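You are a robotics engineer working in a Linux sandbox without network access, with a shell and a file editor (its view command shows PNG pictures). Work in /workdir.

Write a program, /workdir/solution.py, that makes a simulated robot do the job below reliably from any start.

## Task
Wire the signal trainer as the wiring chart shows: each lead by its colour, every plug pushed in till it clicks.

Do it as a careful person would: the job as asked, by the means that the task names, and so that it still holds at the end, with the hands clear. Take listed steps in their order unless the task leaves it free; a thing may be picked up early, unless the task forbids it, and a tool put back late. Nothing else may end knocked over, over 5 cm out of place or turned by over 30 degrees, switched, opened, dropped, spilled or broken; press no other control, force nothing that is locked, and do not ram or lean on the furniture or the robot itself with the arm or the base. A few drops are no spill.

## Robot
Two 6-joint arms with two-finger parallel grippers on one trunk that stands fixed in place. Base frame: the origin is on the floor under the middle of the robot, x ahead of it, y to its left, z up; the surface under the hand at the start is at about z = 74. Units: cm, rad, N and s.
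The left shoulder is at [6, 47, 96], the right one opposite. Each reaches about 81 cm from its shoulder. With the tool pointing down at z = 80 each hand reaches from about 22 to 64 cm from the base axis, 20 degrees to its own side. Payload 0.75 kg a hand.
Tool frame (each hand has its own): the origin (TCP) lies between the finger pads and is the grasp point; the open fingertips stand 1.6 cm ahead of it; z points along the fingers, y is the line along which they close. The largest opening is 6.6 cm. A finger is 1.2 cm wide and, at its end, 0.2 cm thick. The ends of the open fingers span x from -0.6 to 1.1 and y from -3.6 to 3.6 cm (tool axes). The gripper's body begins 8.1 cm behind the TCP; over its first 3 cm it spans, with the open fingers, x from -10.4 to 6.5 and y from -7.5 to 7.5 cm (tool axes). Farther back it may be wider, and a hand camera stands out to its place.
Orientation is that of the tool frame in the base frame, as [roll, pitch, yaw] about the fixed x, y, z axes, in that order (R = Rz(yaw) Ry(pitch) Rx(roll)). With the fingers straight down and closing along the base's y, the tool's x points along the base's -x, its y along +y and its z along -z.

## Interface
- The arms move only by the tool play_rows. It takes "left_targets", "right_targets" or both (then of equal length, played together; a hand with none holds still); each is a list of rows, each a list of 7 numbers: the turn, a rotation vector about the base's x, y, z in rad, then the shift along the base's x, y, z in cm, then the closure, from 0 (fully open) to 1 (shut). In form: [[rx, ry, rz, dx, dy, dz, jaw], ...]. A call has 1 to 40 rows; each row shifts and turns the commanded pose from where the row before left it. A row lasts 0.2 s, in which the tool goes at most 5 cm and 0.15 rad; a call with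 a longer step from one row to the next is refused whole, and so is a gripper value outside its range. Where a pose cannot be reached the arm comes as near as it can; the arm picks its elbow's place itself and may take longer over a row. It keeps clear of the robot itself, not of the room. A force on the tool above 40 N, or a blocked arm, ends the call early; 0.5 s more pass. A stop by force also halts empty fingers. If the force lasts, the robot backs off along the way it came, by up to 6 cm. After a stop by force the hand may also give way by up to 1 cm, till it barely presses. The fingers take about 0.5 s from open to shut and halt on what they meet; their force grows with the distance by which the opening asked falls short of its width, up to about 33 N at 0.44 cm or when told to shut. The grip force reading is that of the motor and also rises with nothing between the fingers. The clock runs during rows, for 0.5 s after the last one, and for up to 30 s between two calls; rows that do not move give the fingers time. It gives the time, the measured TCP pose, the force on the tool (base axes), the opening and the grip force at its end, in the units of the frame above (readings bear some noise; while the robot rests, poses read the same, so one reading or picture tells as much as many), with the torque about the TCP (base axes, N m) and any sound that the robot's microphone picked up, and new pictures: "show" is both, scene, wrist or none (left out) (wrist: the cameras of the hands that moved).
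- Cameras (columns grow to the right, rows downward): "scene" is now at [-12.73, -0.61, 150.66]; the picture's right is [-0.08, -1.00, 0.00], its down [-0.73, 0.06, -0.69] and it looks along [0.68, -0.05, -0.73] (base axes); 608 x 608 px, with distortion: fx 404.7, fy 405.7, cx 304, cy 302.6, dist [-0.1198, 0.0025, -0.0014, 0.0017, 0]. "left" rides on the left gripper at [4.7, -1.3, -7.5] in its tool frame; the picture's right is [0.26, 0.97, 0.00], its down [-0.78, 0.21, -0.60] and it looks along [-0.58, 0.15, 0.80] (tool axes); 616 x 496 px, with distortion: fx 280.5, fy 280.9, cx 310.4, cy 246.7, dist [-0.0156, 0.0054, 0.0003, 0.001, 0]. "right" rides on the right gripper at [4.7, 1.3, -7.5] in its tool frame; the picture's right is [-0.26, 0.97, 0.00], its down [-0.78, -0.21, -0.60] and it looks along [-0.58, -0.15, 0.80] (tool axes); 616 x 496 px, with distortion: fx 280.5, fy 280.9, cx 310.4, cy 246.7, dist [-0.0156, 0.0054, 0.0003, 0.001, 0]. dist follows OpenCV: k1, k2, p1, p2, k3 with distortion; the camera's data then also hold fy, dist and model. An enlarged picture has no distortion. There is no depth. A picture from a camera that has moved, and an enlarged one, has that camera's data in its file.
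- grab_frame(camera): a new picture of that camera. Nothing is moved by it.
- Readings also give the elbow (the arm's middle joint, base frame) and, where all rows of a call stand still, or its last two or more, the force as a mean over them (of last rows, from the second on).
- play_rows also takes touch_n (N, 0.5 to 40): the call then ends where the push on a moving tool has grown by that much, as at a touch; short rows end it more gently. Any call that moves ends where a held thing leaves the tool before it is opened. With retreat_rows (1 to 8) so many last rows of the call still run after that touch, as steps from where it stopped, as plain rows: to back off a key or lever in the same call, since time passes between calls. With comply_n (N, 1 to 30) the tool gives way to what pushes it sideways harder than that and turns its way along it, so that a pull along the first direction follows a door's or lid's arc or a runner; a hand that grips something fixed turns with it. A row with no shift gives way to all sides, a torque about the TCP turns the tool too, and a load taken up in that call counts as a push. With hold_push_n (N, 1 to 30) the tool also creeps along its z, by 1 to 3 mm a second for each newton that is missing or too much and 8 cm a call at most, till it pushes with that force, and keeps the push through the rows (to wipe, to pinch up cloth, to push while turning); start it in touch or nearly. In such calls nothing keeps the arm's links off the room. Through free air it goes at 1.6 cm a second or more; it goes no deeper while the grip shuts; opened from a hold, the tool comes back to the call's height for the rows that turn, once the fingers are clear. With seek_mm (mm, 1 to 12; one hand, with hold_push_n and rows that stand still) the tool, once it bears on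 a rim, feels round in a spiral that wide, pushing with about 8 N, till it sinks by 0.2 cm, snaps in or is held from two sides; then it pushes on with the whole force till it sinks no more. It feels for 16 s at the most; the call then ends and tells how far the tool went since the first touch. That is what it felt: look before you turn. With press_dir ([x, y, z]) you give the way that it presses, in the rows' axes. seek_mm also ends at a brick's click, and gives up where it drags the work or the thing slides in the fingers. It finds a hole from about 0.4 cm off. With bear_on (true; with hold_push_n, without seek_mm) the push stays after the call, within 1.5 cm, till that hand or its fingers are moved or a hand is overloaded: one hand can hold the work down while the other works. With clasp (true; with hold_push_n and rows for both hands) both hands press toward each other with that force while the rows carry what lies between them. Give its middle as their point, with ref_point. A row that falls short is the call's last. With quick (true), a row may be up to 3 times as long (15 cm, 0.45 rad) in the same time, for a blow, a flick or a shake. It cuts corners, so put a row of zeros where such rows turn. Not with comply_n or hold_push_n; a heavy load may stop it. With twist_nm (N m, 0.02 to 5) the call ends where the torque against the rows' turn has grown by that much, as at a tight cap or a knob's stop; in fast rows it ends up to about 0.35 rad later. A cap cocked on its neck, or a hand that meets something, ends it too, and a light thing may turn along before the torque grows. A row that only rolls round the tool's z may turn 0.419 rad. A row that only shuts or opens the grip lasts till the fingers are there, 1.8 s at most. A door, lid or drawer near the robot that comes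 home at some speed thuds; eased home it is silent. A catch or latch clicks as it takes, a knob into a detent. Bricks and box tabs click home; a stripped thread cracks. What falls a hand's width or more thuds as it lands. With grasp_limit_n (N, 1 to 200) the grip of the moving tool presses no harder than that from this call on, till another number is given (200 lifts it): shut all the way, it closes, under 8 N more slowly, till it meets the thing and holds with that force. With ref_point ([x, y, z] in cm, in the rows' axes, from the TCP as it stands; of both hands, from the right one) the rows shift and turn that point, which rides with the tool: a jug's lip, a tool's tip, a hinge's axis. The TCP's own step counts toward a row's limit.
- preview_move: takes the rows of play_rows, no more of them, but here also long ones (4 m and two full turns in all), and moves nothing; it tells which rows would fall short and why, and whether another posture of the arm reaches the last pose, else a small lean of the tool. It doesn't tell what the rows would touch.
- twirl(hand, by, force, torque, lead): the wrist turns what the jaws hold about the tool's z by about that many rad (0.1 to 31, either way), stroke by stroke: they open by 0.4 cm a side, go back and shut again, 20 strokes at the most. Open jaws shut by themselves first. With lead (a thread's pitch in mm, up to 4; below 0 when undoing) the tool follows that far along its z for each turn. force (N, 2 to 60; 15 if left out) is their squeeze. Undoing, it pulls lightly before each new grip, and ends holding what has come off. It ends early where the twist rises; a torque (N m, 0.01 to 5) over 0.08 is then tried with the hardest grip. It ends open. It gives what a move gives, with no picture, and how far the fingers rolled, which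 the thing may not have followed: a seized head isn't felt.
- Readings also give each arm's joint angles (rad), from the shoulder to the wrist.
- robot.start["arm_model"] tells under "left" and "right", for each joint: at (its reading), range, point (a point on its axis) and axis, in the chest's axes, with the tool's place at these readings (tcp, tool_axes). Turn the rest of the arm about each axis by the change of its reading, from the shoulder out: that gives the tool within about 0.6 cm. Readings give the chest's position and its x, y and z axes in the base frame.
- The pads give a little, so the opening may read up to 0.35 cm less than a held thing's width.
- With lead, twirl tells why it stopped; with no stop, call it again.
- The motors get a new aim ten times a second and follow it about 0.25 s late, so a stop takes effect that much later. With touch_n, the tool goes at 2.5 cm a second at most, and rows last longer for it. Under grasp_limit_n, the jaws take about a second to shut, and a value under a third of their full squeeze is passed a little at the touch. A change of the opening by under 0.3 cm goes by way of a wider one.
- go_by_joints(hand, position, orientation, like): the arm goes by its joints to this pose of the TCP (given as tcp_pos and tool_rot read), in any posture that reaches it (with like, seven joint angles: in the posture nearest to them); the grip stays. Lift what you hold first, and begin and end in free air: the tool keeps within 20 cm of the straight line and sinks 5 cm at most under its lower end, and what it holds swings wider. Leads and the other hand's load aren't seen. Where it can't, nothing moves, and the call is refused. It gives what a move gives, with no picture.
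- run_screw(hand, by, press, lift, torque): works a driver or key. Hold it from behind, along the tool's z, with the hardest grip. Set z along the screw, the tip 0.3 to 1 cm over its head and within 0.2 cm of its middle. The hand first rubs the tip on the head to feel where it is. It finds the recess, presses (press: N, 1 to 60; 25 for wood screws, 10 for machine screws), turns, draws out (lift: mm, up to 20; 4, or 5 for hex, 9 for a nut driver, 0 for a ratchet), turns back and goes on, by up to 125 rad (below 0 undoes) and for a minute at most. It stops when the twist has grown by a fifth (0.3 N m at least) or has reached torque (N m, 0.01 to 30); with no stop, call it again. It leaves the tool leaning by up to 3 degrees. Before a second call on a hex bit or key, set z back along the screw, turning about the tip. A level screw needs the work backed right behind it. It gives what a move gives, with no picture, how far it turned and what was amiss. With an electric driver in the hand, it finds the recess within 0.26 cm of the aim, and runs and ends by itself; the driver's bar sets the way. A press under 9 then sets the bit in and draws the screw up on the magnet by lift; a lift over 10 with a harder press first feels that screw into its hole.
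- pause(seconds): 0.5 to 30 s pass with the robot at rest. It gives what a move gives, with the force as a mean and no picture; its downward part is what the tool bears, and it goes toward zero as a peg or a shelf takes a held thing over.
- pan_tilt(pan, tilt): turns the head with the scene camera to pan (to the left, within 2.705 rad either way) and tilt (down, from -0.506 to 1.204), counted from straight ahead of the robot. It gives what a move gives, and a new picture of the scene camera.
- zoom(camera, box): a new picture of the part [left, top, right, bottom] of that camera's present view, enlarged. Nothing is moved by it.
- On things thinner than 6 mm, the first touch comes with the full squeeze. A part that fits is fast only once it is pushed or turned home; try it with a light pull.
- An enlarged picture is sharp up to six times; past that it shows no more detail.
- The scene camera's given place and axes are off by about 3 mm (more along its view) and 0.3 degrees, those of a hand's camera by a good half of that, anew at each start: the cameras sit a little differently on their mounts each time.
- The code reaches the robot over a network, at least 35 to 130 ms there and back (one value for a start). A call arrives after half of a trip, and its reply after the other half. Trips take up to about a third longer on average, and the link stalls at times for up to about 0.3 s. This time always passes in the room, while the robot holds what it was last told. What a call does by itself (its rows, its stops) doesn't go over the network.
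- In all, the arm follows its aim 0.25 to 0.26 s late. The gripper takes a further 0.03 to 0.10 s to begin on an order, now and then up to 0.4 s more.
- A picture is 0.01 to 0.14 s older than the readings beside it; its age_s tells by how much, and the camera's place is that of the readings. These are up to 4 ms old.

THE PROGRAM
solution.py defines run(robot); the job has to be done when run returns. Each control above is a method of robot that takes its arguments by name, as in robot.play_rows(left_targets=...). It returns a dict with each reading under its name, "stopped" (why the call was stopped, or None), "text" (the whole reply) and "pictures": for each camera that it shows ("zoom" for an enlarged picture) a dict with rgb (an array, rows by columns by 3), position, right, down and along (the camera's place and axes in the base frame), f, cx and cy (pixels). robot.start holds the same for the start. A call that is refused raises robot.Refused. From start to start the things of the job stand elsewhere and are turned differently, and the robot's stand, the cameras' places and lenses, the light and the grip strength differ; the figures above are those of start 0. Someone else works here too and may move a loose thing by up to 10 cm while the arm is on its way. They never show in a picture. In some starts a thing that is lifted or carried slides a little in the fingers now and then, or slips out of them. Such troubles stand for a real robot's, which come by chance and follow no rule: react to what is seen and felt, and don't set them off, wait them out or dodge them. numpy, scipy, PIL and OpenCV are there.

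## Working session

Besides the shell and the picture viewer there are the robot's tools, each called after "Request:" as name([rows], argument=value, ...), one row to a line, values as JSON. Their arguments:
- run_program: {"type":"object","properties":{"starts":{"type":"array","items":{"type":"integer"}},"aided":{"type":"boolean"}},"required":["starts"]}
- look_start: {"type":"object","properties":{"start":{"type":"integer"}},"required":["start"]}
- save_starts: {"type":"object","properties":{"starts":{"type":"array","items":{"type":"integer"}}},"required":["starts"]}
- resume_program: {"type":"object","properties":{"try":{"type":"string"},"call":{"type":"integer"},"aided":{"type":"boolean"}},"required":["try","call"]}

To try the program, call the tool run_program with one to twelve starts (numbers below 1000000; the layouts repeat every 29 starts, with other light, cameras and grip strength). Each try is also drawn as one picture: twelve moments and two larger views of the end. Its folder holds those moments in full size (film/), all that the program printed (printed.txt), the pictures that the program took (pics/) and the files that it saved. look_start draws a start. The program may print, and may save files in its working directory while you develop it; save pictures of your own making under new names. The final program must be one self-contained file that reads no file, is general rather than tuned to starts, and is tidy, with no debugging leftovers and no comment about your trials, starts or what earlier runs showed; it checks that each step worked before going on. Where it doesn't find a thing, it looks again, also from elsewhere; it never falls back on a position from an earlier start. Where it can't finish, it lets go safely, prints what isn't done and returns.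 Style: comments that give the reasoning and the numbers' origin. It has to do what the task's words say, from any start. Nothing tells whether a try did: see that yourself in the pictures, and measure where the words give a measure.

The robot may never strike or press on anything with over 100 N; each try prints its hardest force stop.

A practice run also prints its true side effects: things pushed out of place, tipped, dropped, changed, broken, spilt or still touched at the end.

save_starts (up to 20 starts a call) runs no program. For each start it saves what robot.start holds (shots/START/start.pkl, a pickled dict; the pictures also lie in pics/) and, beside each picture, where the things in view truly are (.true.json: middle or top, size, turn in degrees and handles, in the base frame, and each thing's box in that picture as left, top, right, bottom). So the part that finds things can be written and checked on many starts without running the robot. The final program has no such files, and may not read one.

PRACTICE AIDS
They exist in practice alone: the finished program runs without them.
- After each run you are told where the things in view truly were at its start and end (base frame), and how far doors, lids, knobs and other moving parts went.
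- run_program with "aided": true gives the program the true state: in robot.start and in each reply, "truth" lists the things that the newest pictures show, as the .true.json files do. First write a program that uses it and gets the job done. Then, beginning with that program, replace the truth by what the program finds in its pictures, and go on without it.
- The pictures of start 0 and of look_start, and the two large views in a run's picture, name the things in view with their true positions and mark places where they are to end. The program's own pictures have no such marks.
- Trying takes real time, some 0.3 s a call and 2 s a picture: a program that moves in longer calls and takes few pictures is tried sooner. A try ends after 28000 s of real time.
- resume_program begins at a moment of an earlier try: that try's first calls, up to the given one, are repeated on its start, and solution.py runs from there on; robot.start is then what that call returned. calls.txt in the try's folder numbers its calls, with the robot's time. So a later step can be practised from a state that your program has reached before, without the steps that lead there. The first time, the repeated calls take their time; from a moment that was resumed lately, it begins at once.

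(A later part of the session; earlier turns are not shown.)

View /tmp/a.png

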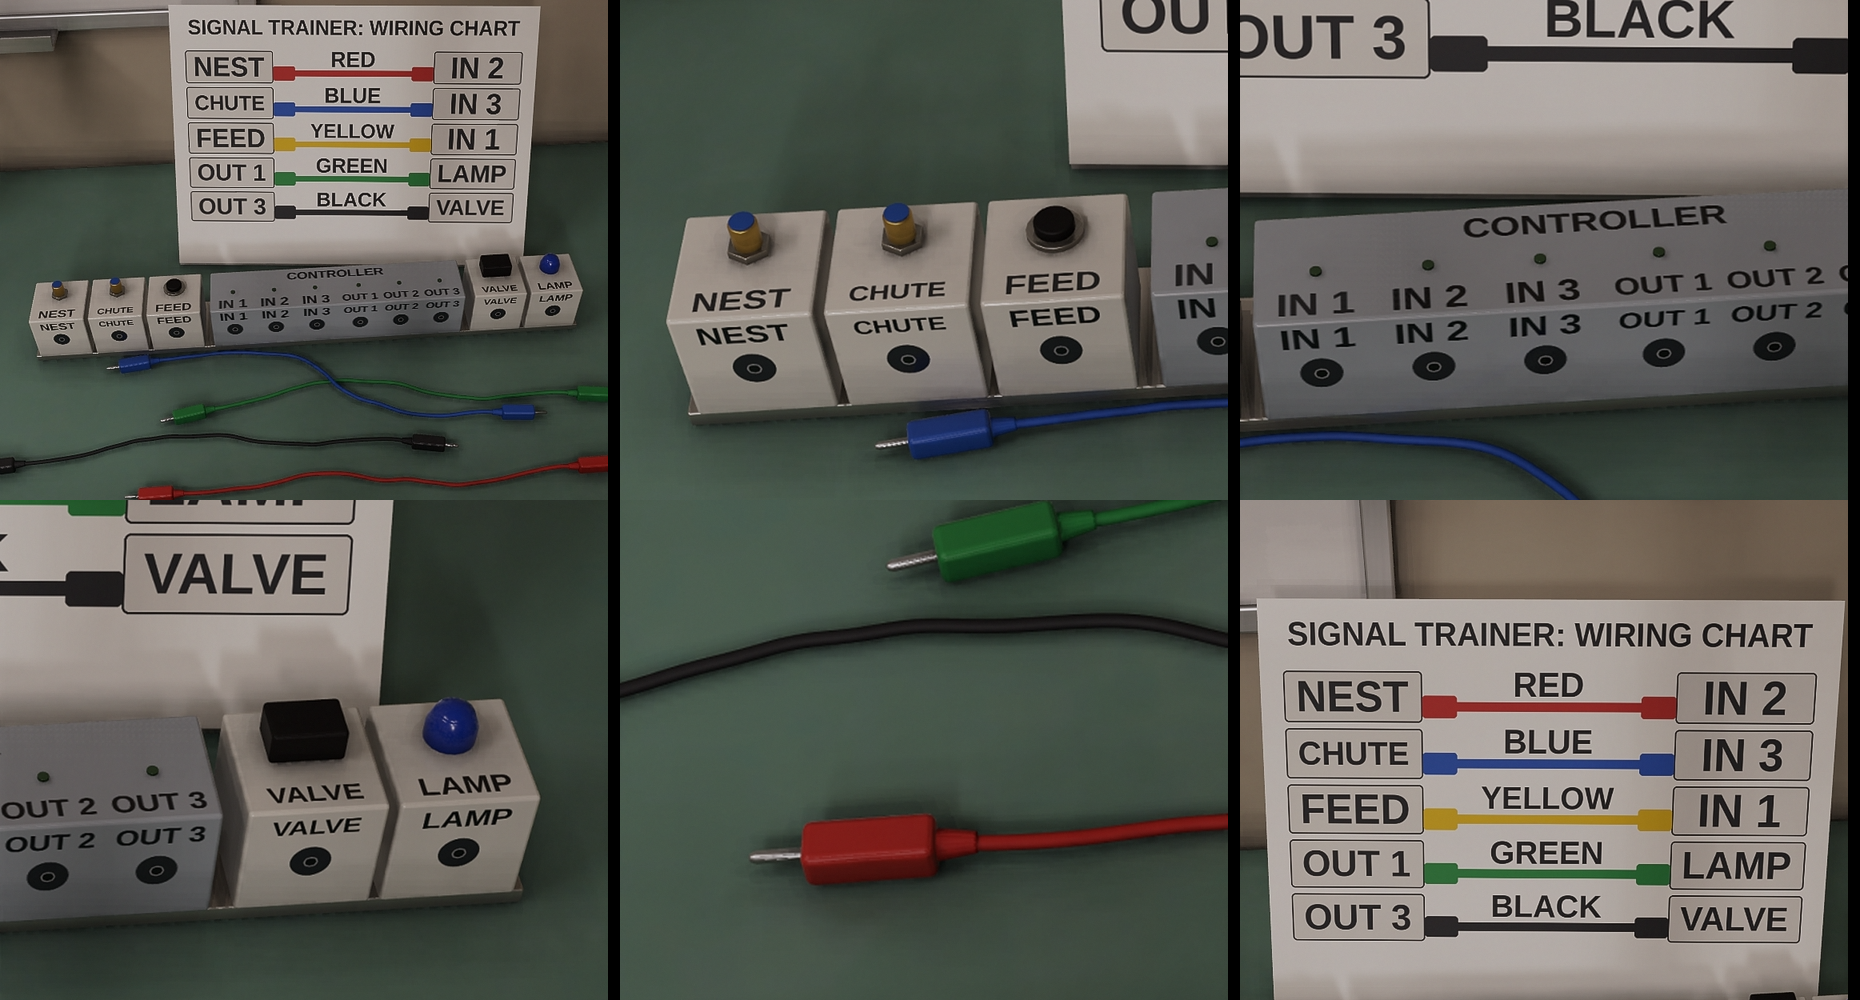

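```bash
cd /workdir; cat > solution.py <<'EOF'
import numpy as np, pickle, time
from scipy.spatial.transform import Rotation as Rot
np.set_printoptions(precision=3,suppress=True)
class B:
    def __init__(s,robot):
        s.r=robot; s.last=robot.start; s.jaw={'left':0,'right':0}; s.log=[]
    def call(s,name,**k):
        r=getattr(s.r,name)(**k)
        if 'left_tcp_pos' in r: s.last=r
        s.log.append((name,k,r))
        return r
    def pose(s,h):
        return np.array(s.last[h+'_tcp_pos']),Rot.from_euler('xyz',s.last[h+'_tool_rot']).as_matrix()
    def rows(s,h,rows,**k):
        r=s.call('play_rows',**{h+'_targets':[list(map(float,x)) for x in rows]},**k)
        print(h,r['time_s'],r[h+'_tcp_pos'],r[h+'_tool_rot'],r[h+'_ft_force'],r[h+'_opening'],r[h+'_gripper_force'],r['stopped'])
        return r
    def goto(s,h,p,R,jaw=None,step=3,**k):
        if jaw is not None: s.jaw[h]=jaw
        p0,R0=s.pose(h); d=np.array(p)-p0; w=Rot.from_matrix(R@R0.T).as_rotvec()
        n=int(max(1,np.ceil(np.linalg.norm(d)/step),np.ceil(np.linalg.norm(w)/0.14)))
        return s.rows(h,[[*(w/n),*(d/n),s.jaw[h]]]*n,**k)
def down(yaw): return Rot.from_euler('z',yaw).as_matrix()@np.diag([-1.,1,-1])
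def run(robot):
    b=B(robot)
    b.call('play_rows',right_targets=[[0,0,0,0,-3,0,0]]*7)
    b.goto('left',[46,10,88],down(0),show='both')
    b.goto('left',[50,10,80],down(0),jaw=0.7,show='both')
    b.goto('left',[50,10,80],down(0),jaw=0.7,show='wrist')
    for ax in (3,4,5):
        for sg in (1,-1):
            for i in range(6):
                row=[0]*6+[0.7]; row[ax]=0.1*sg
                b.rows('left',[row],show='wrist' if i%3==2 else 'none')
    b.call('zoom',camera='left',box=[208,100,408,300])
    b.goto('left',[45,-5,84],down(0),jaw=1,show='both')
    b.goto('left',[45,20,84],down(0),jaw=0,show='both')
    pickle.dump(b.log,open('log.pkl','wb'))
EOF
```

```text
(no output)
```

Request:
run_program(starts=[0], aided=true)

```text
start 0: the program ran to its end; ended at 39 s after 43 calls; force stops 1, the hardest at 40 N; side effects: none; picture: runs/004_start0/film.png
truly, at the start (base frame, cm): yellow lead middle [25.0, 0.9, 74.3]; yellow plug middle [22.6, 22.8, 74.6], turned -44.0 degrees; yellow plug middle [27.0, -21.0, 74.6], turned -46.0 degrees; black lead middle [41.3, 6.7, 74.3]; black plug middle [39.9, 28.5, 74.6], turned -33.0 degrees; black plug middle [39.4, -15.3, 74.6], turned -46.0 degrees; red lead middle [35.7, -9.4, 74.3]; red plug middle [35.5, 12.6, 74.6], turned -93.0 degrees; red plug middle [35.6, -31.4, 74.6], turned -51.0 degrees; green lead middle [46.6, -12.0, 74.3]; green plug middle [45.0, 9.6, 74.6], turned -81.0 degrees; green plug middle [44.3, -33.8, 74.6], turned -79.0 degrees; blue lead middle [48.7, -4.8, 74.4]; blue plug middle [52.3, 15.7, 74.6], turned -155.0 degrees; blue plug middle [42.6, -25.2, 74.6], turned -172.0 degrees; flat card box lid flap middle [40.5, 37.2, 74.1], turned to 0.0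 degrees (shut 90.0, open 0.0)
truly, at the end (base frame, cm): yellow lead middle [25.0, 0.9, 74.3]; yellow plug middle [22.6, 22.8, 74.6], turned -44.0 degrees; yellow plug middle [27.0, -21.0, 74.6], turned -46.0 degrees; black lead middle [41.3, 6.7, 74.3]; black plug middle [39.9, 28.5, 74.6], turned -33.0 degrees; black plug middle [39.4, -15.3, 74.6], turned -46.0 degrees; red lead middle [35.7, -9.4, 74.3]; red plug middle [35.5, 12.6, 74.6], turned -93.0 degrees; red plug middle [35.6, -31.4, 74.6], turned -51.0 degrees; green lead middle [46.6, -12.0, 74.3]; green plug middle [45.0, 9.6, 74.6], turned -81.0 degrees; green plug middle [44.3, -33.8, 74.6], turned -79.0 degrees; blue lead middle [48.7, -4.8, 74.4]; blue plug middle [52.3, 15.7, 74.6], turned -155.0 degrees; blue plug middle [42.6, -25.2, 74.6], turned -172.0 degrees; flat card box lid flap middle [40.5, 37.2, 74.1], turned to 0.0 degrees (shut 90.0, open 0.0)
truly, parts that move: flat card box lid flap turns from 90 (shut) to 0 (open) degrees: 0 at the start, 0 to 0 on the way, 0 at the end
 [50.22, 10.17, 78.76] [3.134, -0.009, -3.14] [15.2, -12.6, -2.6] 1.98 0.1 None
left 16.9 [50.02, 10.31, 78.36] [3.131, -0.015, -3.14] [18.6, -16.0, -5.2] 1.98 0.1 None
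left 17.6 [49.97, 10.35, 78.4] [3.131, -0.015, -3.14] [18.1, -15.0, -4.8] 1.98 0.1 None
left 18.4 [49.86, 10.44, 78.36] [3.131, -0.015, -3.14] [17.9, -16.0, -5.1] 1.98 0.1 None
left 19.2 [49.85, 10.45, 78.38] [3.131, -0.015, 3.142] [11.6, -9.9, -5.5] 1.98 0.1 None
left 20.0 [49.94, 10.55, 78.37] [3.131, -0.015, -3.14] [18.5, -15.0, -6.3] 1.98 0.1 None
left 20.8 [49.84, 10.64, 78.36] [3.131, -0.015, 3.142] [18.0, -16.1, -5.7] 1.98 0.1 None
left 21.6 [49.84, 10.64, 78.38] [3.131, -0.015, -3.14] [17.6, -15.4, -5.2] 1.98 0.1 None
left 22.4 [49.84, 10.64, 78.4] [3.131, -0.015, -3.14] [5.8, -6.2, -5.1] 1.98 0.1 None
left 23.2 [49.87, 10.62, 78.42] [3.131, -0.014, -3.14] [7.1, -5.2, -4.6] 1.98 0.0 None
left 24.0 [50.11, 10.43, 78.97] [3.137, -0.009, 3.142] [-5.3, 4.8, -2.4] 1.98 0.0 None
left 24.8 [50.14, 10.32, 79.07] [3.138, -0.007, -3.14] [-6.1, 6.5, -2.1] 1.98 0.1 None
left 25.6 [50.18, 10.22, 79.26] [3.142, -0.003, -3.14] [-8.1, 7.3, -0.7] 1.98 0.1 None
left 26.4 [50.19, 10.15, 79.34] [3.142, -0.002, -3.14] [-3.0, 1.7, -0.6] 1.98 0.1 None
left 27.2 [50.18, 10.14, 79.44] [3.142, -0.003, -3.14] [-8.8, 7.9, -1.6] 1.98 0.1 None
left 28.0 [50.22, 10.12, 79.52] [3.142, -0.002, -3.14] [-5.6, 4.6, -2.0] 1.98 0.0 None
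left 28.8 [50.23, 10.11, 79.53] [3.142, -0.002, -3.14] [1.4, -2.3, -1.4] 1.98 0.0 None
left 29.6 [50.19, 10.14, 79.54] [3.142, -0.003, -3.14] [-0.2, 1.0, -2.5] 1.98 0.1 None
left 30.4 [50.14, 10.18, 79.56] [3.138, -0.007, -3.14] [-2.3, 0.8, -2.7] 1.98 0.1 None
left 31.2 [50.15, 10.17, 79.57] [3.14, -0.005, -3.14] [-1.5, 1.0, -2.6] 1.98 0.1 None
left 32.0 [50.15, 10.16, 79.58] [3.14, -0.005, -3.14] [9.5, -6.8, -1.1] 1.98 0.0 None
left 32.8 [50.19, 10.13, 79.58] [3.141, -0.003, -3.14] [7.2, -6.5, 0.0] 1.98 0.0 None
left 33.6 [50.18, 10.12, 79.6] [3.141, -0.003, -3.14] [-0.5, 1.0, -1.7] 1.98 0.0 None
left 34.4 [50.19, 10.12, 79.6] [3.141, -0.003, -3.14] [0.3, -0.6, -0.8] 1.98 0.0 None
left 35.2 [50.28, 10.06, 79.58] [-3.138, 0.0, 3.141] [7.6, -5.6, 0.2] 1.98 0.1 None
left 36.8 [48.29, 3.26, 84.48] [-3.105, 0.038, 3.135] [6.1, -7.0, -1.0] 0.06 0.1 stopped in row 4 (left hand): the force on the tool passed its limit at 40 N (the readings are from after the stop); the commanded pose is now the measured one
left 38.6 [45.3, 19.74, 84.94] [-3.126, 0.007, -3.141] [10.9, -7.1, -2.8] 6.56 0.1 None
```

```bash
cd /workdir; ls -t runs | head -1; d=runs/$(ls -t runs | head -1); cat $d/printed.txt; ls $d $d/pics
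```

```text
004_start0
left 4.2 [45.59, 10.37, 88.21] [-3.142, -0.007, -3.14] [-9.8, 10.2, -0.4] 6.59 0.0 None
left 5.7 [49.88, 10.08, 79.75] [3.14, -0.002, -3.14] [-12.6, 11.0, 2.3] 1.98 0.0 None
left 6.5 [50.13, 9.87, 79.97] [-3.14, 0.003, 3.142] [-6.4, 5.6, 1.7] 1.98 0.0 None
left 7.3 [50.23, 9.82, 80.03] [-3.136, 0.005, 3.141] [-14.2, 12.2, 1.7] 1.98 0.1 None
left 8.1 [50.31, 9.83, 79.96] [-3.136, 0.005, 3.141] [-14.8, 12.1, 1.7] 1.98 0.1 None
left 8.8 [50.36, 9.82, 80.0] [-3.136, 0.005, 3.141] [-14.6, 11.7, 0.9] 1.98 0.1 None
left 9.7 [50.51, 9.8, 79.94] [-3.136, 0.005, -3.14] [-14.2, 12.2, 1.2] 1.98 0.0 None
left 10.5 [50.58, 9.89, 79.93] [-3.136, 0.005, -3.14] [-14.4, 12.4, 1.6] 1.98 0.1 None
left 11.2 [50.7, 9.78, 79.95] [-3.136, 0.005, 3.141] [-11.1, 8.7, 1.1] 1.98 0.0 None
left 12.1 [50.67, 9.79, 79.82] [-3.136, 0.004, 3.141] [4.2, -4.3, 2.0] 1.98 0.0 None
left 12.8 [50.61, 9.85, 79.68] [-3.138, 0.002, -3.142] [-3.7, 2.7, 0.6] 1.98 0.0 None
left 13.6 [50.56, 9.89, 79.56] [-3.14, 0.002, -3.14] [7.5, -5.7, 0.6] 1.98 0.2 None
left 14.4 [50.47, 9.97, 79.3] [-3.142, -0.002, -3.14] [10.8, -8.1, -0.6] 1.98 0.1 None
left 15.2 [50.36, 10.05, 79.08] [3.138, -0.005, -3.14] [12.3, -10.0, -1.8] 1.98 0.2 None
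left 16.0 [50.22, 10.17, 78.76] [3.134, -0.009, -3.14] [15.2, -12.6, -2.6] 1.98 0.1 None
left 16.9 [50.02, 10.31, 78.36] [3.131, -0.015, -3.14] [18.6, -16.0, -5.2] 1.98 0.1 None
left 17.6 [49.97, 10.35, 78.4] [3.131, -0.015, -3.14] [18.1, -15.0, -4.8] 1.98 0.1 None
left 18.4 [49.86, 10.44, 78.36] [3.131, -0.015, -3.14] [17.9, -16.0, -5.1] 1.98 0.1 None
left 19.2 [49.85, 10.45, 78.38] [3.131, -0.015, 3.142] [11.6, -9.9, -5.5] 1.98 0.1 None
left 20.0 [49.94, 10.55, 78.37] [3.131, -0.015, -3.14] [18.5, -15.0, -6.3] 1.98 0.1 None
left 20.8 [49.84, 10.64, 78.36] [3.131, -0.015, 3.142] [18.0, -16.1, -5.7] 1.98 0.1 None
left 21.6 [49.84, 10.64, 78.38] [3.131, -0.015, -3.14] [17.6, -15.4, -5.2] 1.98 0.1 None
left 22.4 [49.84, 10.64, 78.4] [3.131, -0.015, -3.14] [5.8, -6.2, -5.1] 1.98 0.1 None
left 23.2 [49.87, 10.62, 78.42] [3.131, -0.014, -3.14] [7.1, -5.2, -4.6] 1.98 0.0 None
left 24.0 [50.11, 10.43, 78.97] [3.137, -0.009, 3.142] [-5.3, 4.8, -2.4] 1.98 0.0 None
left 24.8 [50.14, 10.32, 79.07] [3.138, -0.007, -3.14] [-6.1, 6.5, -2.1] 1.98 0.1 None
left 25.6 [50.18, 10.22, 79.26] [3.142, -0.003, -3.14] [-8.1, 7.3, -0.7] 1.98 0.1 None
left 26.4 [50.19, 10.15, 79.34] [3.142, -0.002, -3.14] [-3.0, 1.7, -0.6] 1.98 0.1 None
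left 27.2 [50.18, 10.14, 79.44] [3.142, -0.003, -3.14] [-8.8, 7.9, -1.6] 1.98 0.1 None
left 28.0 [50.22, 10.12, 79.52] [3.142, -0.002, -3.14] [-5.6, 4.6, -2.0] 1.98 0.0 None
left 28.8 [50.23, 10.11, 79.53] [3.142, -0.002, -3.14] [1.4, -2.3, -1.4] 1.98 0.0 None
left 29.6 [50.19, 10.14, 79.54] [3.142, -0.003, -3.14] [-0.2, 1.0, -2.5] 1.98 0.1 None
left 30.4 [50.14, 10.18, 79.56] [3.138, -0.007, -3.14] [-2.3, 0.8, -2.7] 1.98 0.1 None
left 31.2 [50.15, 10.17, 79.57] [3.14, -0.005, -3.14] [-1.5, 1.0, -2.6] 1.98 0.1 None
left 32.0 [50.15, 10.16, 79.58] [3.14, -0.005, -3.14] [9.5, -6.8, -1.1] 1.98 0.0 None
left 32.8 [50.19, 10.13, 79.58] [3.141, -0.003, -3.14] [7.2, -6.5, 0.0] 1.98 0.0 None
left 33.6 [50.18, 10.12, 79.6] [3.141, -0.003, -3.14] [-0.5, 1.0, -1.7] 1.98 0.0 None
left 34.4 [50.19, 10.12, 79.6] [3.141, -0.003, -3.14] [0.3, -0.6, -0.8] 1.98 0.0 None
left 35.2 [50.28, 10.06, 79.58] [-3.138, 0.0, 3.141] [7.6, -5.6, 0.2] 1.98 0.1 None
left 36.8 [48.29, 3.26, 84.48] [-3.105, 0.038, 3.135] [6.1, -7.0, -1.0] 0.06 0.1 stopped in row 4 (left hand): the force on the tool passed its limit at 40 N (the readings are from after the stop); the commanded pose is now the measured one
left 38.6 [45.3, 19.74, 84.94] [-3.126, 0.007, -3.141] [10.9, -7.1, -2.8] 6.56 0.1 None
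runs/004_start0:
calls.txt
film
film.png
log.pkl
pics
printed.txt
solution.py

runs/004_start0/pics:
000_left.json
000_left.png
000_right.json
000_right.png
000_scene.json
000_scene.png
002_left.json
002_left.png
002_scene.json
002_scene.png
003_left.json
003_left.png
003_scene.json
003_scene.png
004_left.json
004_left.png
007_left.json
007_left.png
010_left.json
010_left.png
014_left.json
014_left.png
017_left.json
017_left.png
021_left.json
021_left.png
024_left.json
024_left.png
028_left.json
028_left.png
031_left.json
031_left.png
034_left.json
034_left.png
038_left.json
038_left.png
041_left.json
041_left.png
045_left.json
045_left.png
046_zoom.json
046_zoom.png
047_left.json
047_left.png
047_scene.json
047_scene.png
048_left.json
048_left.png
048_scene.json
048_scene.png
```

```bash
cd /workdir; cat > mont.py <<'EOF'
import sys,cv2,numpy as np
def mont(fs,out,cols=3,w=616,labels=None):
    ims=[]
    for k,f in enumerate(fs):
        im=cv2.imread(f) if isinstance(f,str) else f
        s=w/im.shape[1]; im=cv2.resize(im,None,fx=s,fy=s,interpolation=cv2.INTER_AREA if s<1 else cv2.INTER_CUBIC)
        lab=labels[k] if labels else (f.split('/')[-1] if isinstance(f,str) else str(k))
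        cv2.putText(im,lab,(4,16),0,0.5,(0,255,255),1)
        ims.append(im)
    rows=[]
    for i in range(0,len(ims),cols):
        r=ims[i:i+cols]; H=max(x.shape[0] for x in r)
        o=np.zeros((H,w*cols,3),np.uint8)
        for j,x in enumerate(r): o[:x.shape[0],j*w:j*w+x.shape[1]]=x[:,:w]
        rows.append(o)
    cv2.imwrite(out,np.vstack(rows))
if __name__=='__main__':
    mont(sys.argv[3:],'/tmp/a.png',int(sys.argv[1]),int(sys.argv[2]))
EOF
cd runs/004_start0/pics; python3 ../../../mont.py 3 616 002_left.png 004_left.png 046_zoom.png 003_scene.png 047_left.png 047_scene.png; cat ../calls.txt | tail -4
```

```text
40 35.2 s play_rows
41 35.3 s zoom
42 36.8 s play_rows
43 38.6 s play_rows
```

View /tmp/a.png

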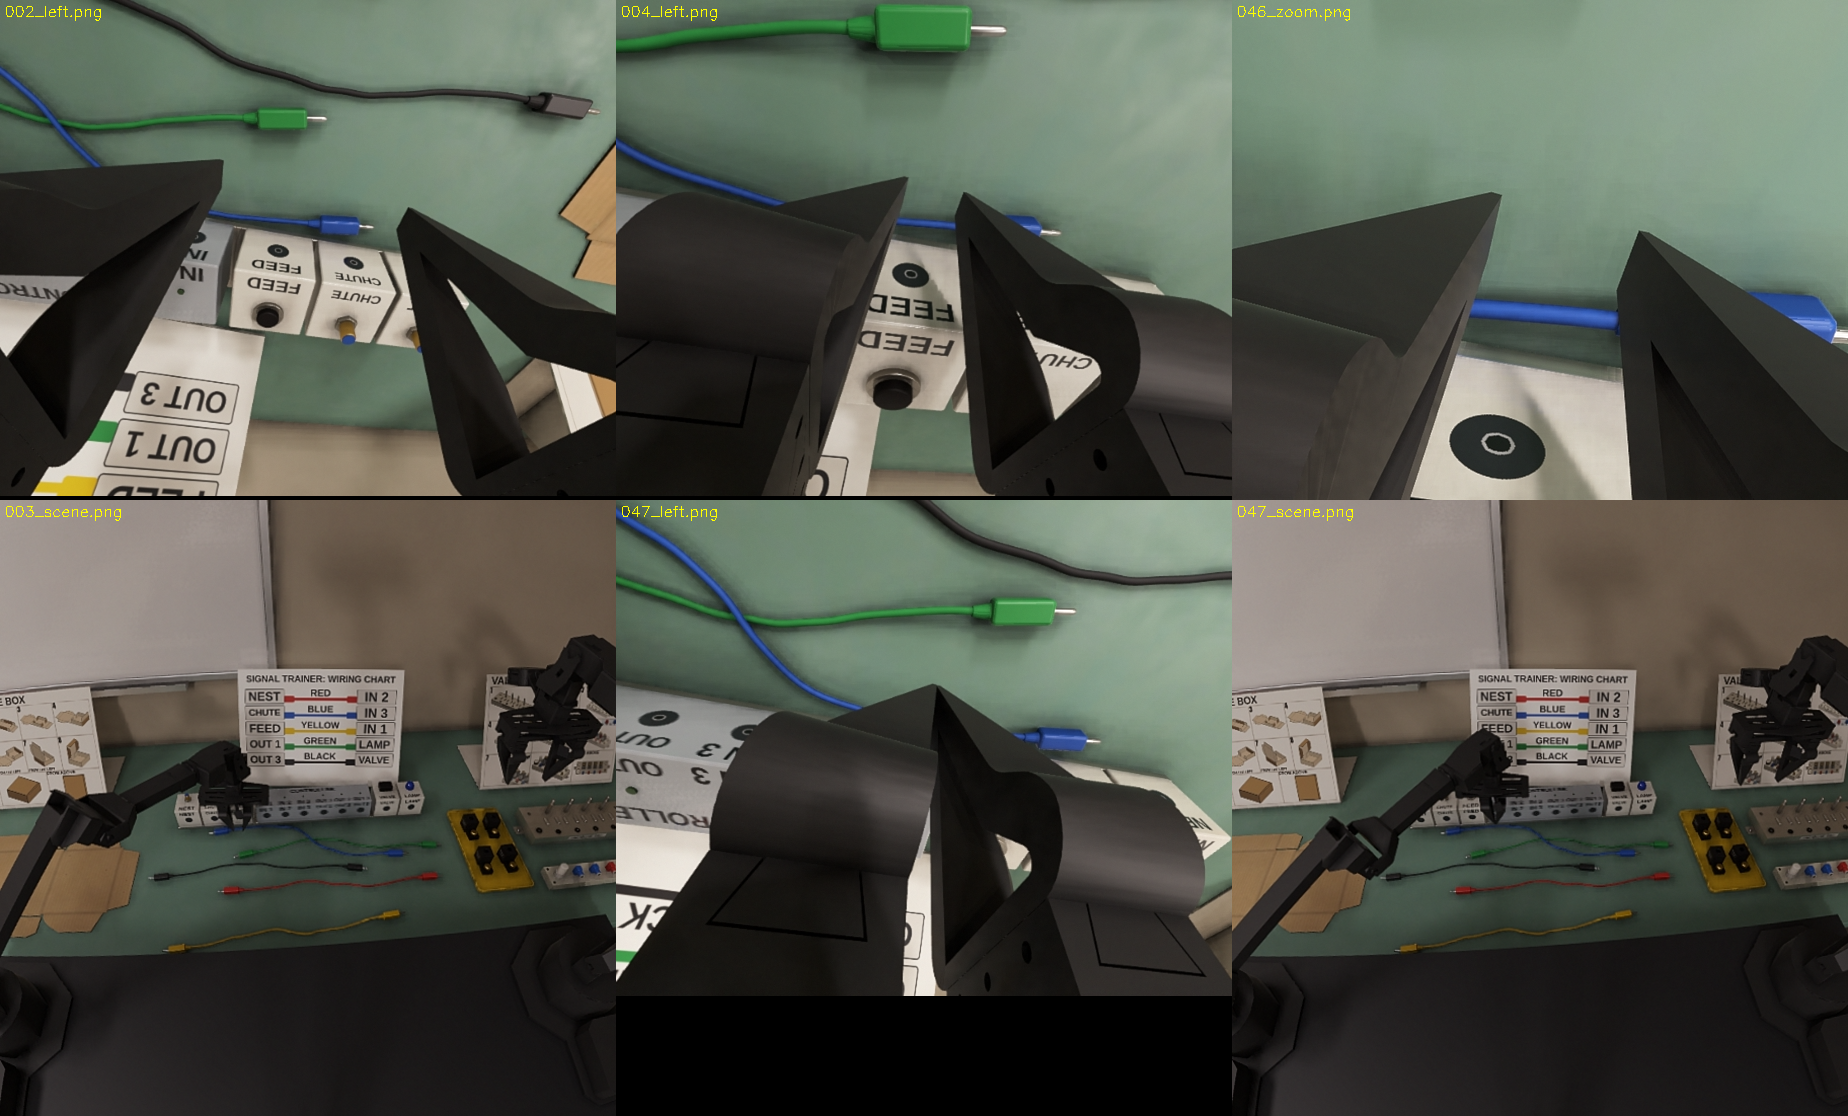

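```bash
cd /workdir; cat > g1.py <<'EOF'
import json,cv2,numpy as np
np.set_printoptions(precision=2,suppress=True)
def load(p):
    c=json.load(open(p+'.json')); c['rgb']=cv2.imread(p+'.png')[:,:,::-1].copy(); return c
def ray(c,u,v):
    x=(u-c['cx'])/c['f']; y=(v-c['cy'])/c.get('fy',c['f'])
    if 'dist' in c:
        x,y=cv2.undistortPoints(np.array([[[x,y]]]),np.eye(3),np.array(c['dist']))[0,0]
    return np.array(c['right'])*x+np.array(c['down'])*y+np.array(c['along'])
def hit(c,u,v,n,d):
    r=ray(c,u,v); p=np.array(c['position']); n=np.array(n,float)
    return p+r*(d-n@p)/(n@r)
if __name__=='__main__':
    P='runs/003_start0/pics/'
    a=load(P+'003_zoom'); b=load(P+'004_zoom'); c=load(P+'005_zoom'); e=load(P+'006_zoom')
    Z=(0,0,1)
    print('plate bottom', hit(a,71,423,Z,74),hit(a,607,392,Z,74),hit(c,520,398,Z,74),hit(c,0,434,Z,74))
    print('red', hit(e,870-620,836-500,Z,75.3), hit(e,750-620,858-500,Z,74.65), hit(e,803-620,858-500,Z,74.65),hit(e,936-620,846-500,Z,74.65),hit(e,977-620,843-500,Z,74.65))
    for X in (55.5,):
        for cam,pts in ((a,[(134,369),(288,360),(441,350)]),(b,[(82,373),(194,367),(305,360),(424,353),(534,346)]),(c,[(47,376),(156,370),(310,361),(458,352)])):
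            for p in pts: print(hit(cam,*p,(1,0,0),X))
        print('top edge',hit(a,48,321,(1,0,0),X),hit(a,208,312,(1,0,0),X),hit(b,22,326,(1,0,0),X))
        print('bottom edge',hit(a,77,414,(1,0,0),X),hit(a,219,405,(1,0,0),X))
EOF
python3 g1.py; cd runs/003_start0/pics; python3 ../../../mont.py 2 912 003_zoom.png 006_zoom.png
```

```text
plate bottom [53.95 26.38 74.  ] [53.95  4.09 74.  ] [ 54.14 -34.61  74.  ] [ 53.81 -12.3   74.  ]
red [35.1  12.16 75.3 ] [35.09 15.28 74.65] [34.99 13.94 74.65] [35.08 10.58 74.65] [35.09  9.54 74.65]
[55.5  23.68 75.42]
[55.5  17.3  75.43]
[55.5  10.93 75.52]
[55.5   4.34 75.52]
[55.5  -0.27 75.5 ]
[55.5  -4.87 75.54]
[55.5  -9.82 75.56]
[ 55.5  -14.41  75.6 ]
[ 55.5  -14.41  75.58]
[ 55.5  -19.04  75.57]
[ 55.5  -25.62  75.59]
[ 55.5  -31.97  75.63]
top edge [55.5  26.46 78.62] [55.5  20.01 78.62] [55.5   6.53 78.53]
bottom edge [55.5  26.62 72.78] [55.5  20.65 72.83]
```

View /tmp/a.png

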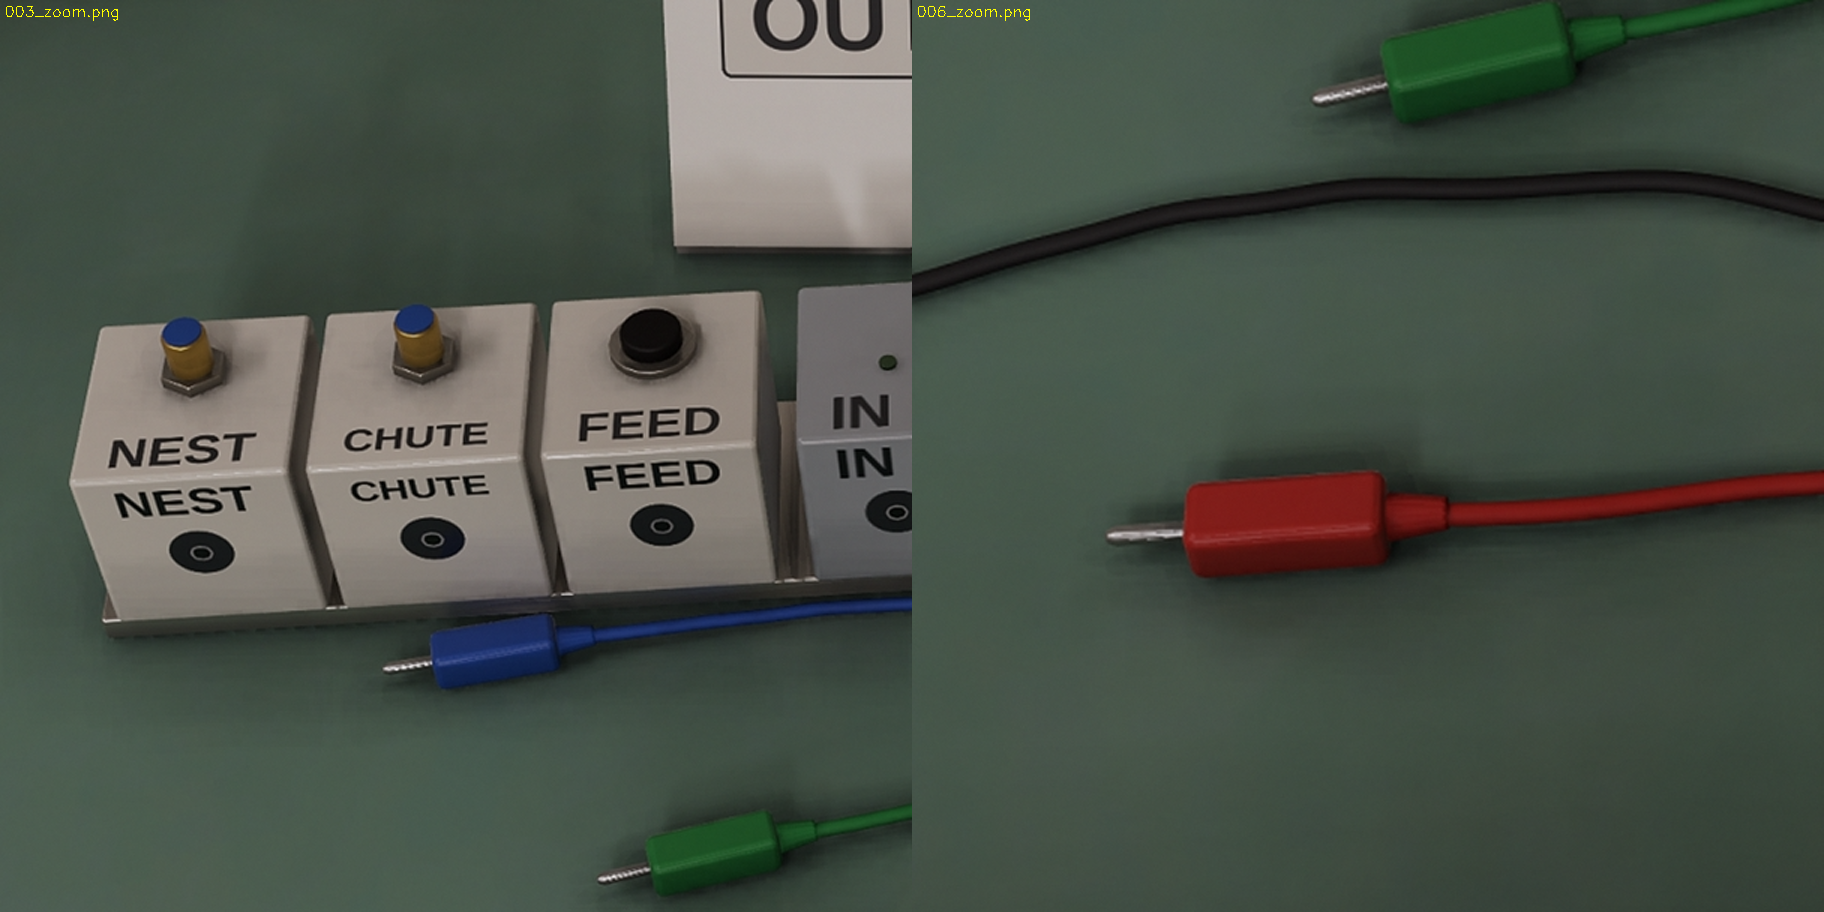

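```bash
cd /workdir; cat > kin.py <<'EOF'
import numpy as np,pickle
from scipy.spatial.transform import Rotation as Rot
np.set_printoptions(precision=3,suppress=True,linewidth=200)
J=[0,1,3,4,5,6]
class Kin:
    def __init__(s,start,h):
        m=start['arm_model'][h]
        s.q0=np.array(m['at'])[J]; s.pt=np.array(m['point'])[J]+start['chest position']; s.ax=np.array(m['axis'])[J]
        s.ax/=np.linalg.norm(s.ax,axis=1)[:,None]
        s.p0=np.array(m['tcp'])+start['chest position']; s.R0=np.array(m['tool_axes']).T
        s.rng=np.array(m['range'])[J]
    def fk(s,q,jac=False):
        R=np.eye(3); t=np.zeros(3); A=[];P=[]
        for i in range(6):
            A.append(R@s.ax[i]); P.append(R@s.pt[i]+t)
            Ri=Rot.from_rotvec(s.ax[i]*(q[i]-s.q0[i])).as_matrix()
            t=t+R@(s.pt[i]-Ri@s.pt[i]); R=R@Ri
        p=R@s.p0+t; Rt=R@s.R0
        if not jac: return p,Rt
        A=np.array(A);P=np.array(P)
        return p,Rt,np.vstack([np.cross(A,p-P).T,A.T])
    def ik(s,p,R,q):
        q=np.array(q,float)
        for i in range(50):
            p1,R1,Jm=s.fk(q,True)
            e=np.r_[p-p1,20*Rot.from_matrix(R@R1.T).as_rotvec()]
            Jm[3:]*=20
            d=np.linalg.solve(Jm.T@Jm+0.01*np.eye(6),Jm.T@e)
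            q+=d*min(1,0.3/max(abs(d).max(),1e-9))
            if abs(d).max()<1e-6: break
        return q
if __name__=='__main__':
    st=pickle.load(open('shots/0/start.pkl','rb'))
    K=Kin(st,'left')
    log=pickle.load(open('runs/004_start0/log.pkl','rb'))
    pc=np.array(st['left_tcp_pos']); Rc=Rot.from_euler('xyz',st['left_tool_rot']).as_matrix()
    for n,k,r in log:
        if 'left_targets' not in k: continue
        for row in k['left_targets']:
            pc=pc+row[3:6]; Rc=Rot.from_rotvec(row[:3]).as_matrix()@Rc
        q=np.array(r['left_joint angles'])[J]
        p,R=K.fk(q); pm=np.array(r['left_tcp_pos']); Rm=Rot.from_euler('xyz',r['left_tool_rot']).as_matrix()
        qc=K.ik(pc,Rc,q); qm=K.ik(pm,Rm,q)
        print(pc,pm-pc,'fk err',p-pm,'q',q,'qc-qm',(qc-qm)*1000)
    for s in (1,2,3):
        st=pickle.load(open(f'shots/{s}/start.pkl','rb'))
        for h in ('left','right'):
            K=Kin(st,h); p,R,Jm=K.fk(np.zeros(6),True); print(s,h,p,st['chest position'],st['chest axes'], np.linalg.norm(np.diff(K.pt,axis=0),axis=1)); print(Jm[3:].T.round(2).tolist())
EOF
python3 kin.py
```

```text
[45.98 10.03 88.02] [-0.39  0.34  0.19] fk err [-0.019 -0.013 -0.097] q [0.745 0.742 1.03  0.005 1.377 0.745] qc-qm [  1.123  20.257 -30.89   -3.848   5.948   0.28 ]
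[50.39  9.66 79.81] [-0.51  0.42 -0.06] fk err [-0.03  -0.028  0.006] q [0.7   0.993 0.836 0.    1.316 0.7  ] qc-qm [  1.134  27.511 -56.521  -3.735  21.607  -1.192]
[50.51  9.58 80.06] [-0.38  0.29 -0.09] fk err [ 0.001 -0.055  0.025] q [0.7   1.002 0.81  0.    1.326 0.698] qc-qm [  0.607  21.332 -45.272  -2.981  19.852  -2.337]
[50.61  9.58 80.06] [-0.38  0.24 -0.03] fk err [ 0.038 -0.02   0.024] q [0.698 1.002 0.808 0.002 1.323 0.698] qc-qm [  0.568  25.22  -50.929  -4.811  25.72   -0.936]
[50.71  9.58 80.06] [-0.4   0.25 -0.1 ] fk err [-0.03  -0.04  -0.049] q [0.698 1.007 0.803 0.002 1.325 0.698] qc-qm [  0.486  25.861 -54.612  -4.807  28.757  -1.035]
[50.81  9.58 80.06] [-0.45  0.24 -0.06] fk err [-0.047 -0.057 -0.059] q [0.698 1.009 0.798 0.002 1.328 0.696] qc-qm [ -0.194  28.606 -58.688  -4.798  30.083  -1.737]
[50.91  9.58 80.06] [-0.4   0.22 -0.12] fk err [-0.028 -0.028  0.006] q [0.696 1.016 0.784 0.002 1.335 0.696] qc-qm [  0.098  25.334 -54.282  -4.779  28.948  -3.657]
[51.01  9.58 80.06] [-0.43  0.31 -0.13] fk err [-0.044 -0.088 -0.042] q [0.695 1.018 0.782 0.002 1.335 0.695] qc-qm [  0.97   30.298 -64.469  -4.782  34.163  -2.798]
[51.11  9.58 80.06] [-0.41  0.2  -0.11] fk err [-0.012 -0.104  0.031] q [0.695 1.026 0.763 0.002 1.344 0.693] qc-qm [ -0.255  26.063 -55.413  -4.782  29.336  -1.868]
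[51.01  9.58 80.06] [-0.34  0.21 -0.24] fk err [-0.027 -0.077  0.015] q [0.695 1.028 0.764 0.002 1.344 0.693] qc-qm [  0.862  20.195 -48.212  -5.45   27.237  -0.584]
[50.91  9.58 80.06] [-0.3   0.27 -0.38] fk err [-0.049 -0.068 -0.05 ] q [0.695 1.028 0.771 0.002 1.34  0.693] qc-qm [  2.004  15.09  -42.867  -5.193  24.184   0.327]
[50.81  9.58 80.06] [-0.25  0.31 -0.5 ] fk err [-0.025 -0.087  0.011] q [0.695 1.028 0.773 0.002 1.339 0.693] qc-qm [  2.552  10.901 -38.668  -3.619  22.901  -1.471]
[50.71  9.58 80.06] [-0.24  0.39 -0.76] fk err [-0.06  -0.063  0.009] q [0.695 1.028 0.782 0.002 1.335 0.693] qc-qm [  4.078   4.51  -34.91   -4.687  21.185   0.323]
[50.61  9.58 80.06] [-0.25  0.47 -0.98] fk err [-0.076 -0.037 -0.09 ] q [0.695 1.03  0.789 0.002 1.332 0.693] qc-qm [  4.851  -0.451 -32.648  -4.162  19.544   0.998]
[50.51  9.58 80.06] [-0.29  0.59 -1.3 ] fk err [-0.034 -0.076 -0.031] q [0.695 1.03  0.798 0.002 1.326 0.695] qc-qm [  5.831  -5.622 -33.452  -3.653  19.888   1.896]
[50.51  9.68 80.06] [-0.49  0.63 -1.7 ] fk err [-0.025 -0.056 -0.034] q [0.695 1.03  0.812 0.002 1.319 0.695] qc-qm [  4.693  -9.186 -40.282  -5.237  23.749   1.229]
[50.51  9.78 80.06] [-0.54  0.57 -1.66] fk err [-0.057 -0.028 -0.045] q [0.695 1.026 0.819 0.002 1.318 0.695] qc-qm [  3.348  -8.848 -39.629  -5.233  22.754  -0.101]
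[50.51  9.88 80.06] [-0.65  0.56 -1.7 ] fk err [-0.017 -0.06  -0.007] q [0.695 1.019 0.833 0.002 1.309 0.695] qc-qm [  2.001  -5.58  -47.59   -5.231  27.443  -1.42 ]
[50.51  9.98 80.06] [-0.66  0.47 -1.68] fk err [-0.015 -0.063  0.002] q [0.695 1.018 0.834 0.002 1.309 0.693] qc-qm [  0.687  -8.168 -41.795  -5.201  24.229  -1.545]
[50.51 10.08 80.06] [-0.57  0.47 -1.69] fk err [-0.032 -0.075  0.012] q [0.693 1.018 0.834 0.002 1.309 0.691] qc-qm [  1.702 -12.184 -34.193  -5.172  20.637  -1.712]
[50.51 10.18 80.06] [-0.67  0.46 -1.7 ] fk err [ 0.068 -0.017  0.02 ] q [0.691 1.012 0.846 0.002 1.302 0.691] qc-qm [  0.456  -8.896 -41.156  -5.144  24.304  -1.756]
[50.51 10.08 80.06] [-0.67  0.56 -1.68] fk err [ 0.068 -0.017  0.   ] q [0.691 1.012 0.846 0.002 1.302 0.691] qc-qm [  1.799  -5.048 -48.071  -5.174  27.379  -1.602]
[50.51  9.98 80.06] [-0.67  0.66 -1.66] fk err [ 0.068 -0.017 -0.02 ] q [0.691 1.012 0.846 0.002 1.302 0.691] qc-qm [  3.131  -1.159 -55.072  -5.18   30.494  -0.28 ]
[50.51  9.88 80.06] [-0.64  0.74 -1.64] fk err [ 0.051 -0.008  0.017] q [0.691 1.011 0.846 0.002 1.302 0.691] qc-qm [  4.303   1.725 -60.06   -4.526  33.372   0.693]
[50.51  9.78 80.06] [-0.4   0.65 -1.09] fk err [0.01  0.018 0.013] q [0.691 1.009 0.831 0.002 1.312 0.691] qc-qm [  6.236   5.672 -48.733  -5.978  25.778   4.108]
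[50.51  9.68 80.06] [-0.37  0.64 -0.99] fk err [-0.007 -0.032  0.028] q [0.693 1.009 0.827 0.002 1.312 0.693] qc-qm [  6.246   8.208 -50.274  -5.482  26.971   2.777]
[50.51  9.58 80.06] [-0.33  0.64 -0.8 ] fk err [-0.002  0.031 -0.017] q [0.693 1.009 0.822 0.002 1.316 0.695] qc-qm [  6.852  15.699 -58.549  -6.026  33.393   3.498]
[50.51  9.58 80.16] [-0.32  0.57 -0.82] fk err [-0.022 -0.041 -0.01 ] q [0.695 1.009 0.819 0.002 1.316 0.695] qc-qm [  5.805  13.539 -54.922  -5.362  32.697   2.268]
[50.51  9.58 80.26] [-0.33  0.56 -0.82] fk err [ 0.027 -0.063  0.006] q [0.695 1.009 0.815 0.002 1.319 0.695] qc-qm [  5.783  12.902 -53.632  -6.021  31.277   2.398]
[50.51  9.58 80.36] [-0.29  0.54 -0.84] fk err [-0.002 -0.052 -0.016] q [0.695 1.009 0.813 0.002 1.321 0.695] qc-qm [  5.738  11.21  -50.939  -5.356  31.043   2.173]
[50.51  9.58 80.46] [-0.28  0.53 -0.93] fk err [-0.012 -0.042 -0.026] q [0.695 1.009 0.813 0.002 1.321 0.695] qc-qm [  5.715   9.307 -50.238  -5.354  32.245   2.142]
[50.51  9.58 80.56] [-0.32  0.56 -1.02] fk err [-0.033 -0.021 -0.036] q [0.695 1.009 0.813 0.002 1.325 0.695] qc-qm [  5.894  10.071 -54.825  -6.014  35.299   2.48 ]
[50.51  9.58 80.66] [-0.37  0.6  -1.1 ] fk err [-0.029 -0.023 -0.055] q [0.695 1.009 0.813 0.002 1.328 0.695] qc-qm [  5.697   6.442 -50.378  -5.486  28.848   2.144]
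[50.51  9.58 80.56] [-0.36  0.59 -0.99] fk err [-0.018 -0.03  -0.036] q [0.695 1.009 0.812 0.002 1.328 0.695] qc-qm [  5.762  10.145 -53.945  -5.751  31.529   2.281]
[50.51  9.58 80.46] [-0.36  0.58 -0.88] fk err [-0.018 -0.02  -0.046] q [0.695 1.009 0.812 0.002 1.328 0.695] qc-qm [  5.628  11.199 -52.276  -5.753  28.806   2.153]
[50.51  9.58 80.36] [-0.32  0.55 -0.78] fk err [-0.012 -0.029 -0.047] q [0.695 1.009 0.812 0.002 1.325 0.695] qc-qm [  5.494  12.122 -50.684  -5.225  28.468   1.894]
[50.51  9.58 80.26] [-0.33  0.54 -0.66] fk err [-0.002 -0.019 -0.067] q [0.695 1.009 0.812 0.002 1.325 0.695] qc-qm [  5.25   13.757 -49.82   -5.227  25.97    1.656]
[50.51  9.58 80.16] [-0.32  0.54 -0.56] fk err [-0.025 -0.034 -0.067] q [0.695 1.009 0.812 0.003 1.325 0.695] qc-qm [  5.361  14.633 -48.141  -5.228  23.415   1.774]
[50.51  9.58 80.06] [-0.23  0.48 -0.48] fk err [-0.044 -0.033 -0.076] q [0.695 1.009 0.813 0.003 1.319 0.695] qc-qm [  6.009  15.217 -46.571  -6.566  26.236   4.951]
[45.23 -5.48 84.48] [3.06 8.74 0.  ] fk err [-0.018 -0.002 -0.029] q [ 0.803  1.155  0.358 -0.002  1.578  0.794] qc-qm [128.336  14.71   -6.404  -5.176  39.963 132.845]
[41.94 11.26 84.  ] [3.36 8.48 0.94] fk err [ 0.045 -0.003 -0.038] q [0.602 0.552 1.487 0.01  1.089 0.597] qc-qm [ 182.24   146.672 -231.352  -16.105  147.426  192.994]
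1 left [ 11.924  47.015 175.983] [-0.01, 0.01, 96.01] [[1.0, 0.0004, 0.0], [-0.0004, 1.0, 0.0], [0.0, 0.0, 1.0]] [ 4.8   30.58  20.004 10.    10.471]
[[0.0, 0.0, -1.0], [-0.0, 1.0, 0.0], [-0.0, 1.0, 0.0], [0.0, 0.0, -1.0], [-0.0, 1.0, -0.0], [0.0, -0.0, -1.0]]
1 right [ 11.933 -46.99  175.981] [-0.01, 0.01, 96.01] [[1.0, 0.0004, 0.0], [-0.0004, 1.0, 0.0], [0.0, 0.0, 1.0]] [ 4.81  30.582 20.    10.001 10.482]
[[0.0, 0.0, 1.0], [-0.0, 1.0, 0.0], [-0.0, 1.0, 0.0], [-0.0, -0.0, 1.0], [-0.0, 1.0, 0.0], [-0.0, -0.0, 1.0]]
2 left [ 11.963  47.021 175.977] [0.01, 0.02, 96.0] [[1.0, 0.0, 0.0], [0.0, 1.0, 0.0], [0.0, 0.0, 1.0]] [ 4.8   30.587 20.001 10.001 10.471]
[[0.0, 0.0, -1.0], [0.0, 1.0, 0.0], [0.0, 1.0, 0.0], [-0.0, 0.0, -1.0], [0.0, 1.0, 0.0], [-0.0, 0.0, -1.0]]
2 right [ 11.968 -46.981 175.966] [0.01, 0.02, 96.0] [[1.0, 0.0, 0.0], [0.0, 1.0, 0.0], [0.0, 0.0, 1.0]] [ 4.81  30.585 19.991 10.003 10.472]
[[0.0, 0.0, 1.0], [0.0, 1.0, 0.0], [0.0, 1.0, -0.0], [-0.0, -0.0, 1.0], [0.0, 1.0, -0.0], [0.0, -0.0, 1.0]]
3 left [ 11.928  47.011 175.972] [-0.01, 0.01, 95.99] [[1.0, 0.0, 0.0], [0.0, 1.0, 0.0], [0.0, 0.0, 1.0]] [ 4.8   30.584 20.003  9.997 10.481]
[[0.0, 0.0, -1.0], [0.0, 1.0, 0.0], [0.0, 1.0, -0.0], [-0.0, -0.0, -1.0], [0.0, 1.0, -0.0], [0.0, 0.0, -1.0]]
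3 right [ 11.947 -46.996 175.972] [-0.01, 0.01, 95.99] [[1.0, 0.0, 0.0], [0.0, 1.0, 0.0], [0.0, 0.0, 1.0]] [ 4.8   30.589 19.997 10.009 10.471]
[[0.0, 0.0, 1.0], [-0.0, 1.0, 0.0], [-0.0, 1.0, 0.0], [0.0, -0.0, 1.0], [-0.0, 1.0, 0.0], [0.0, 0.0, 1.0]]
```

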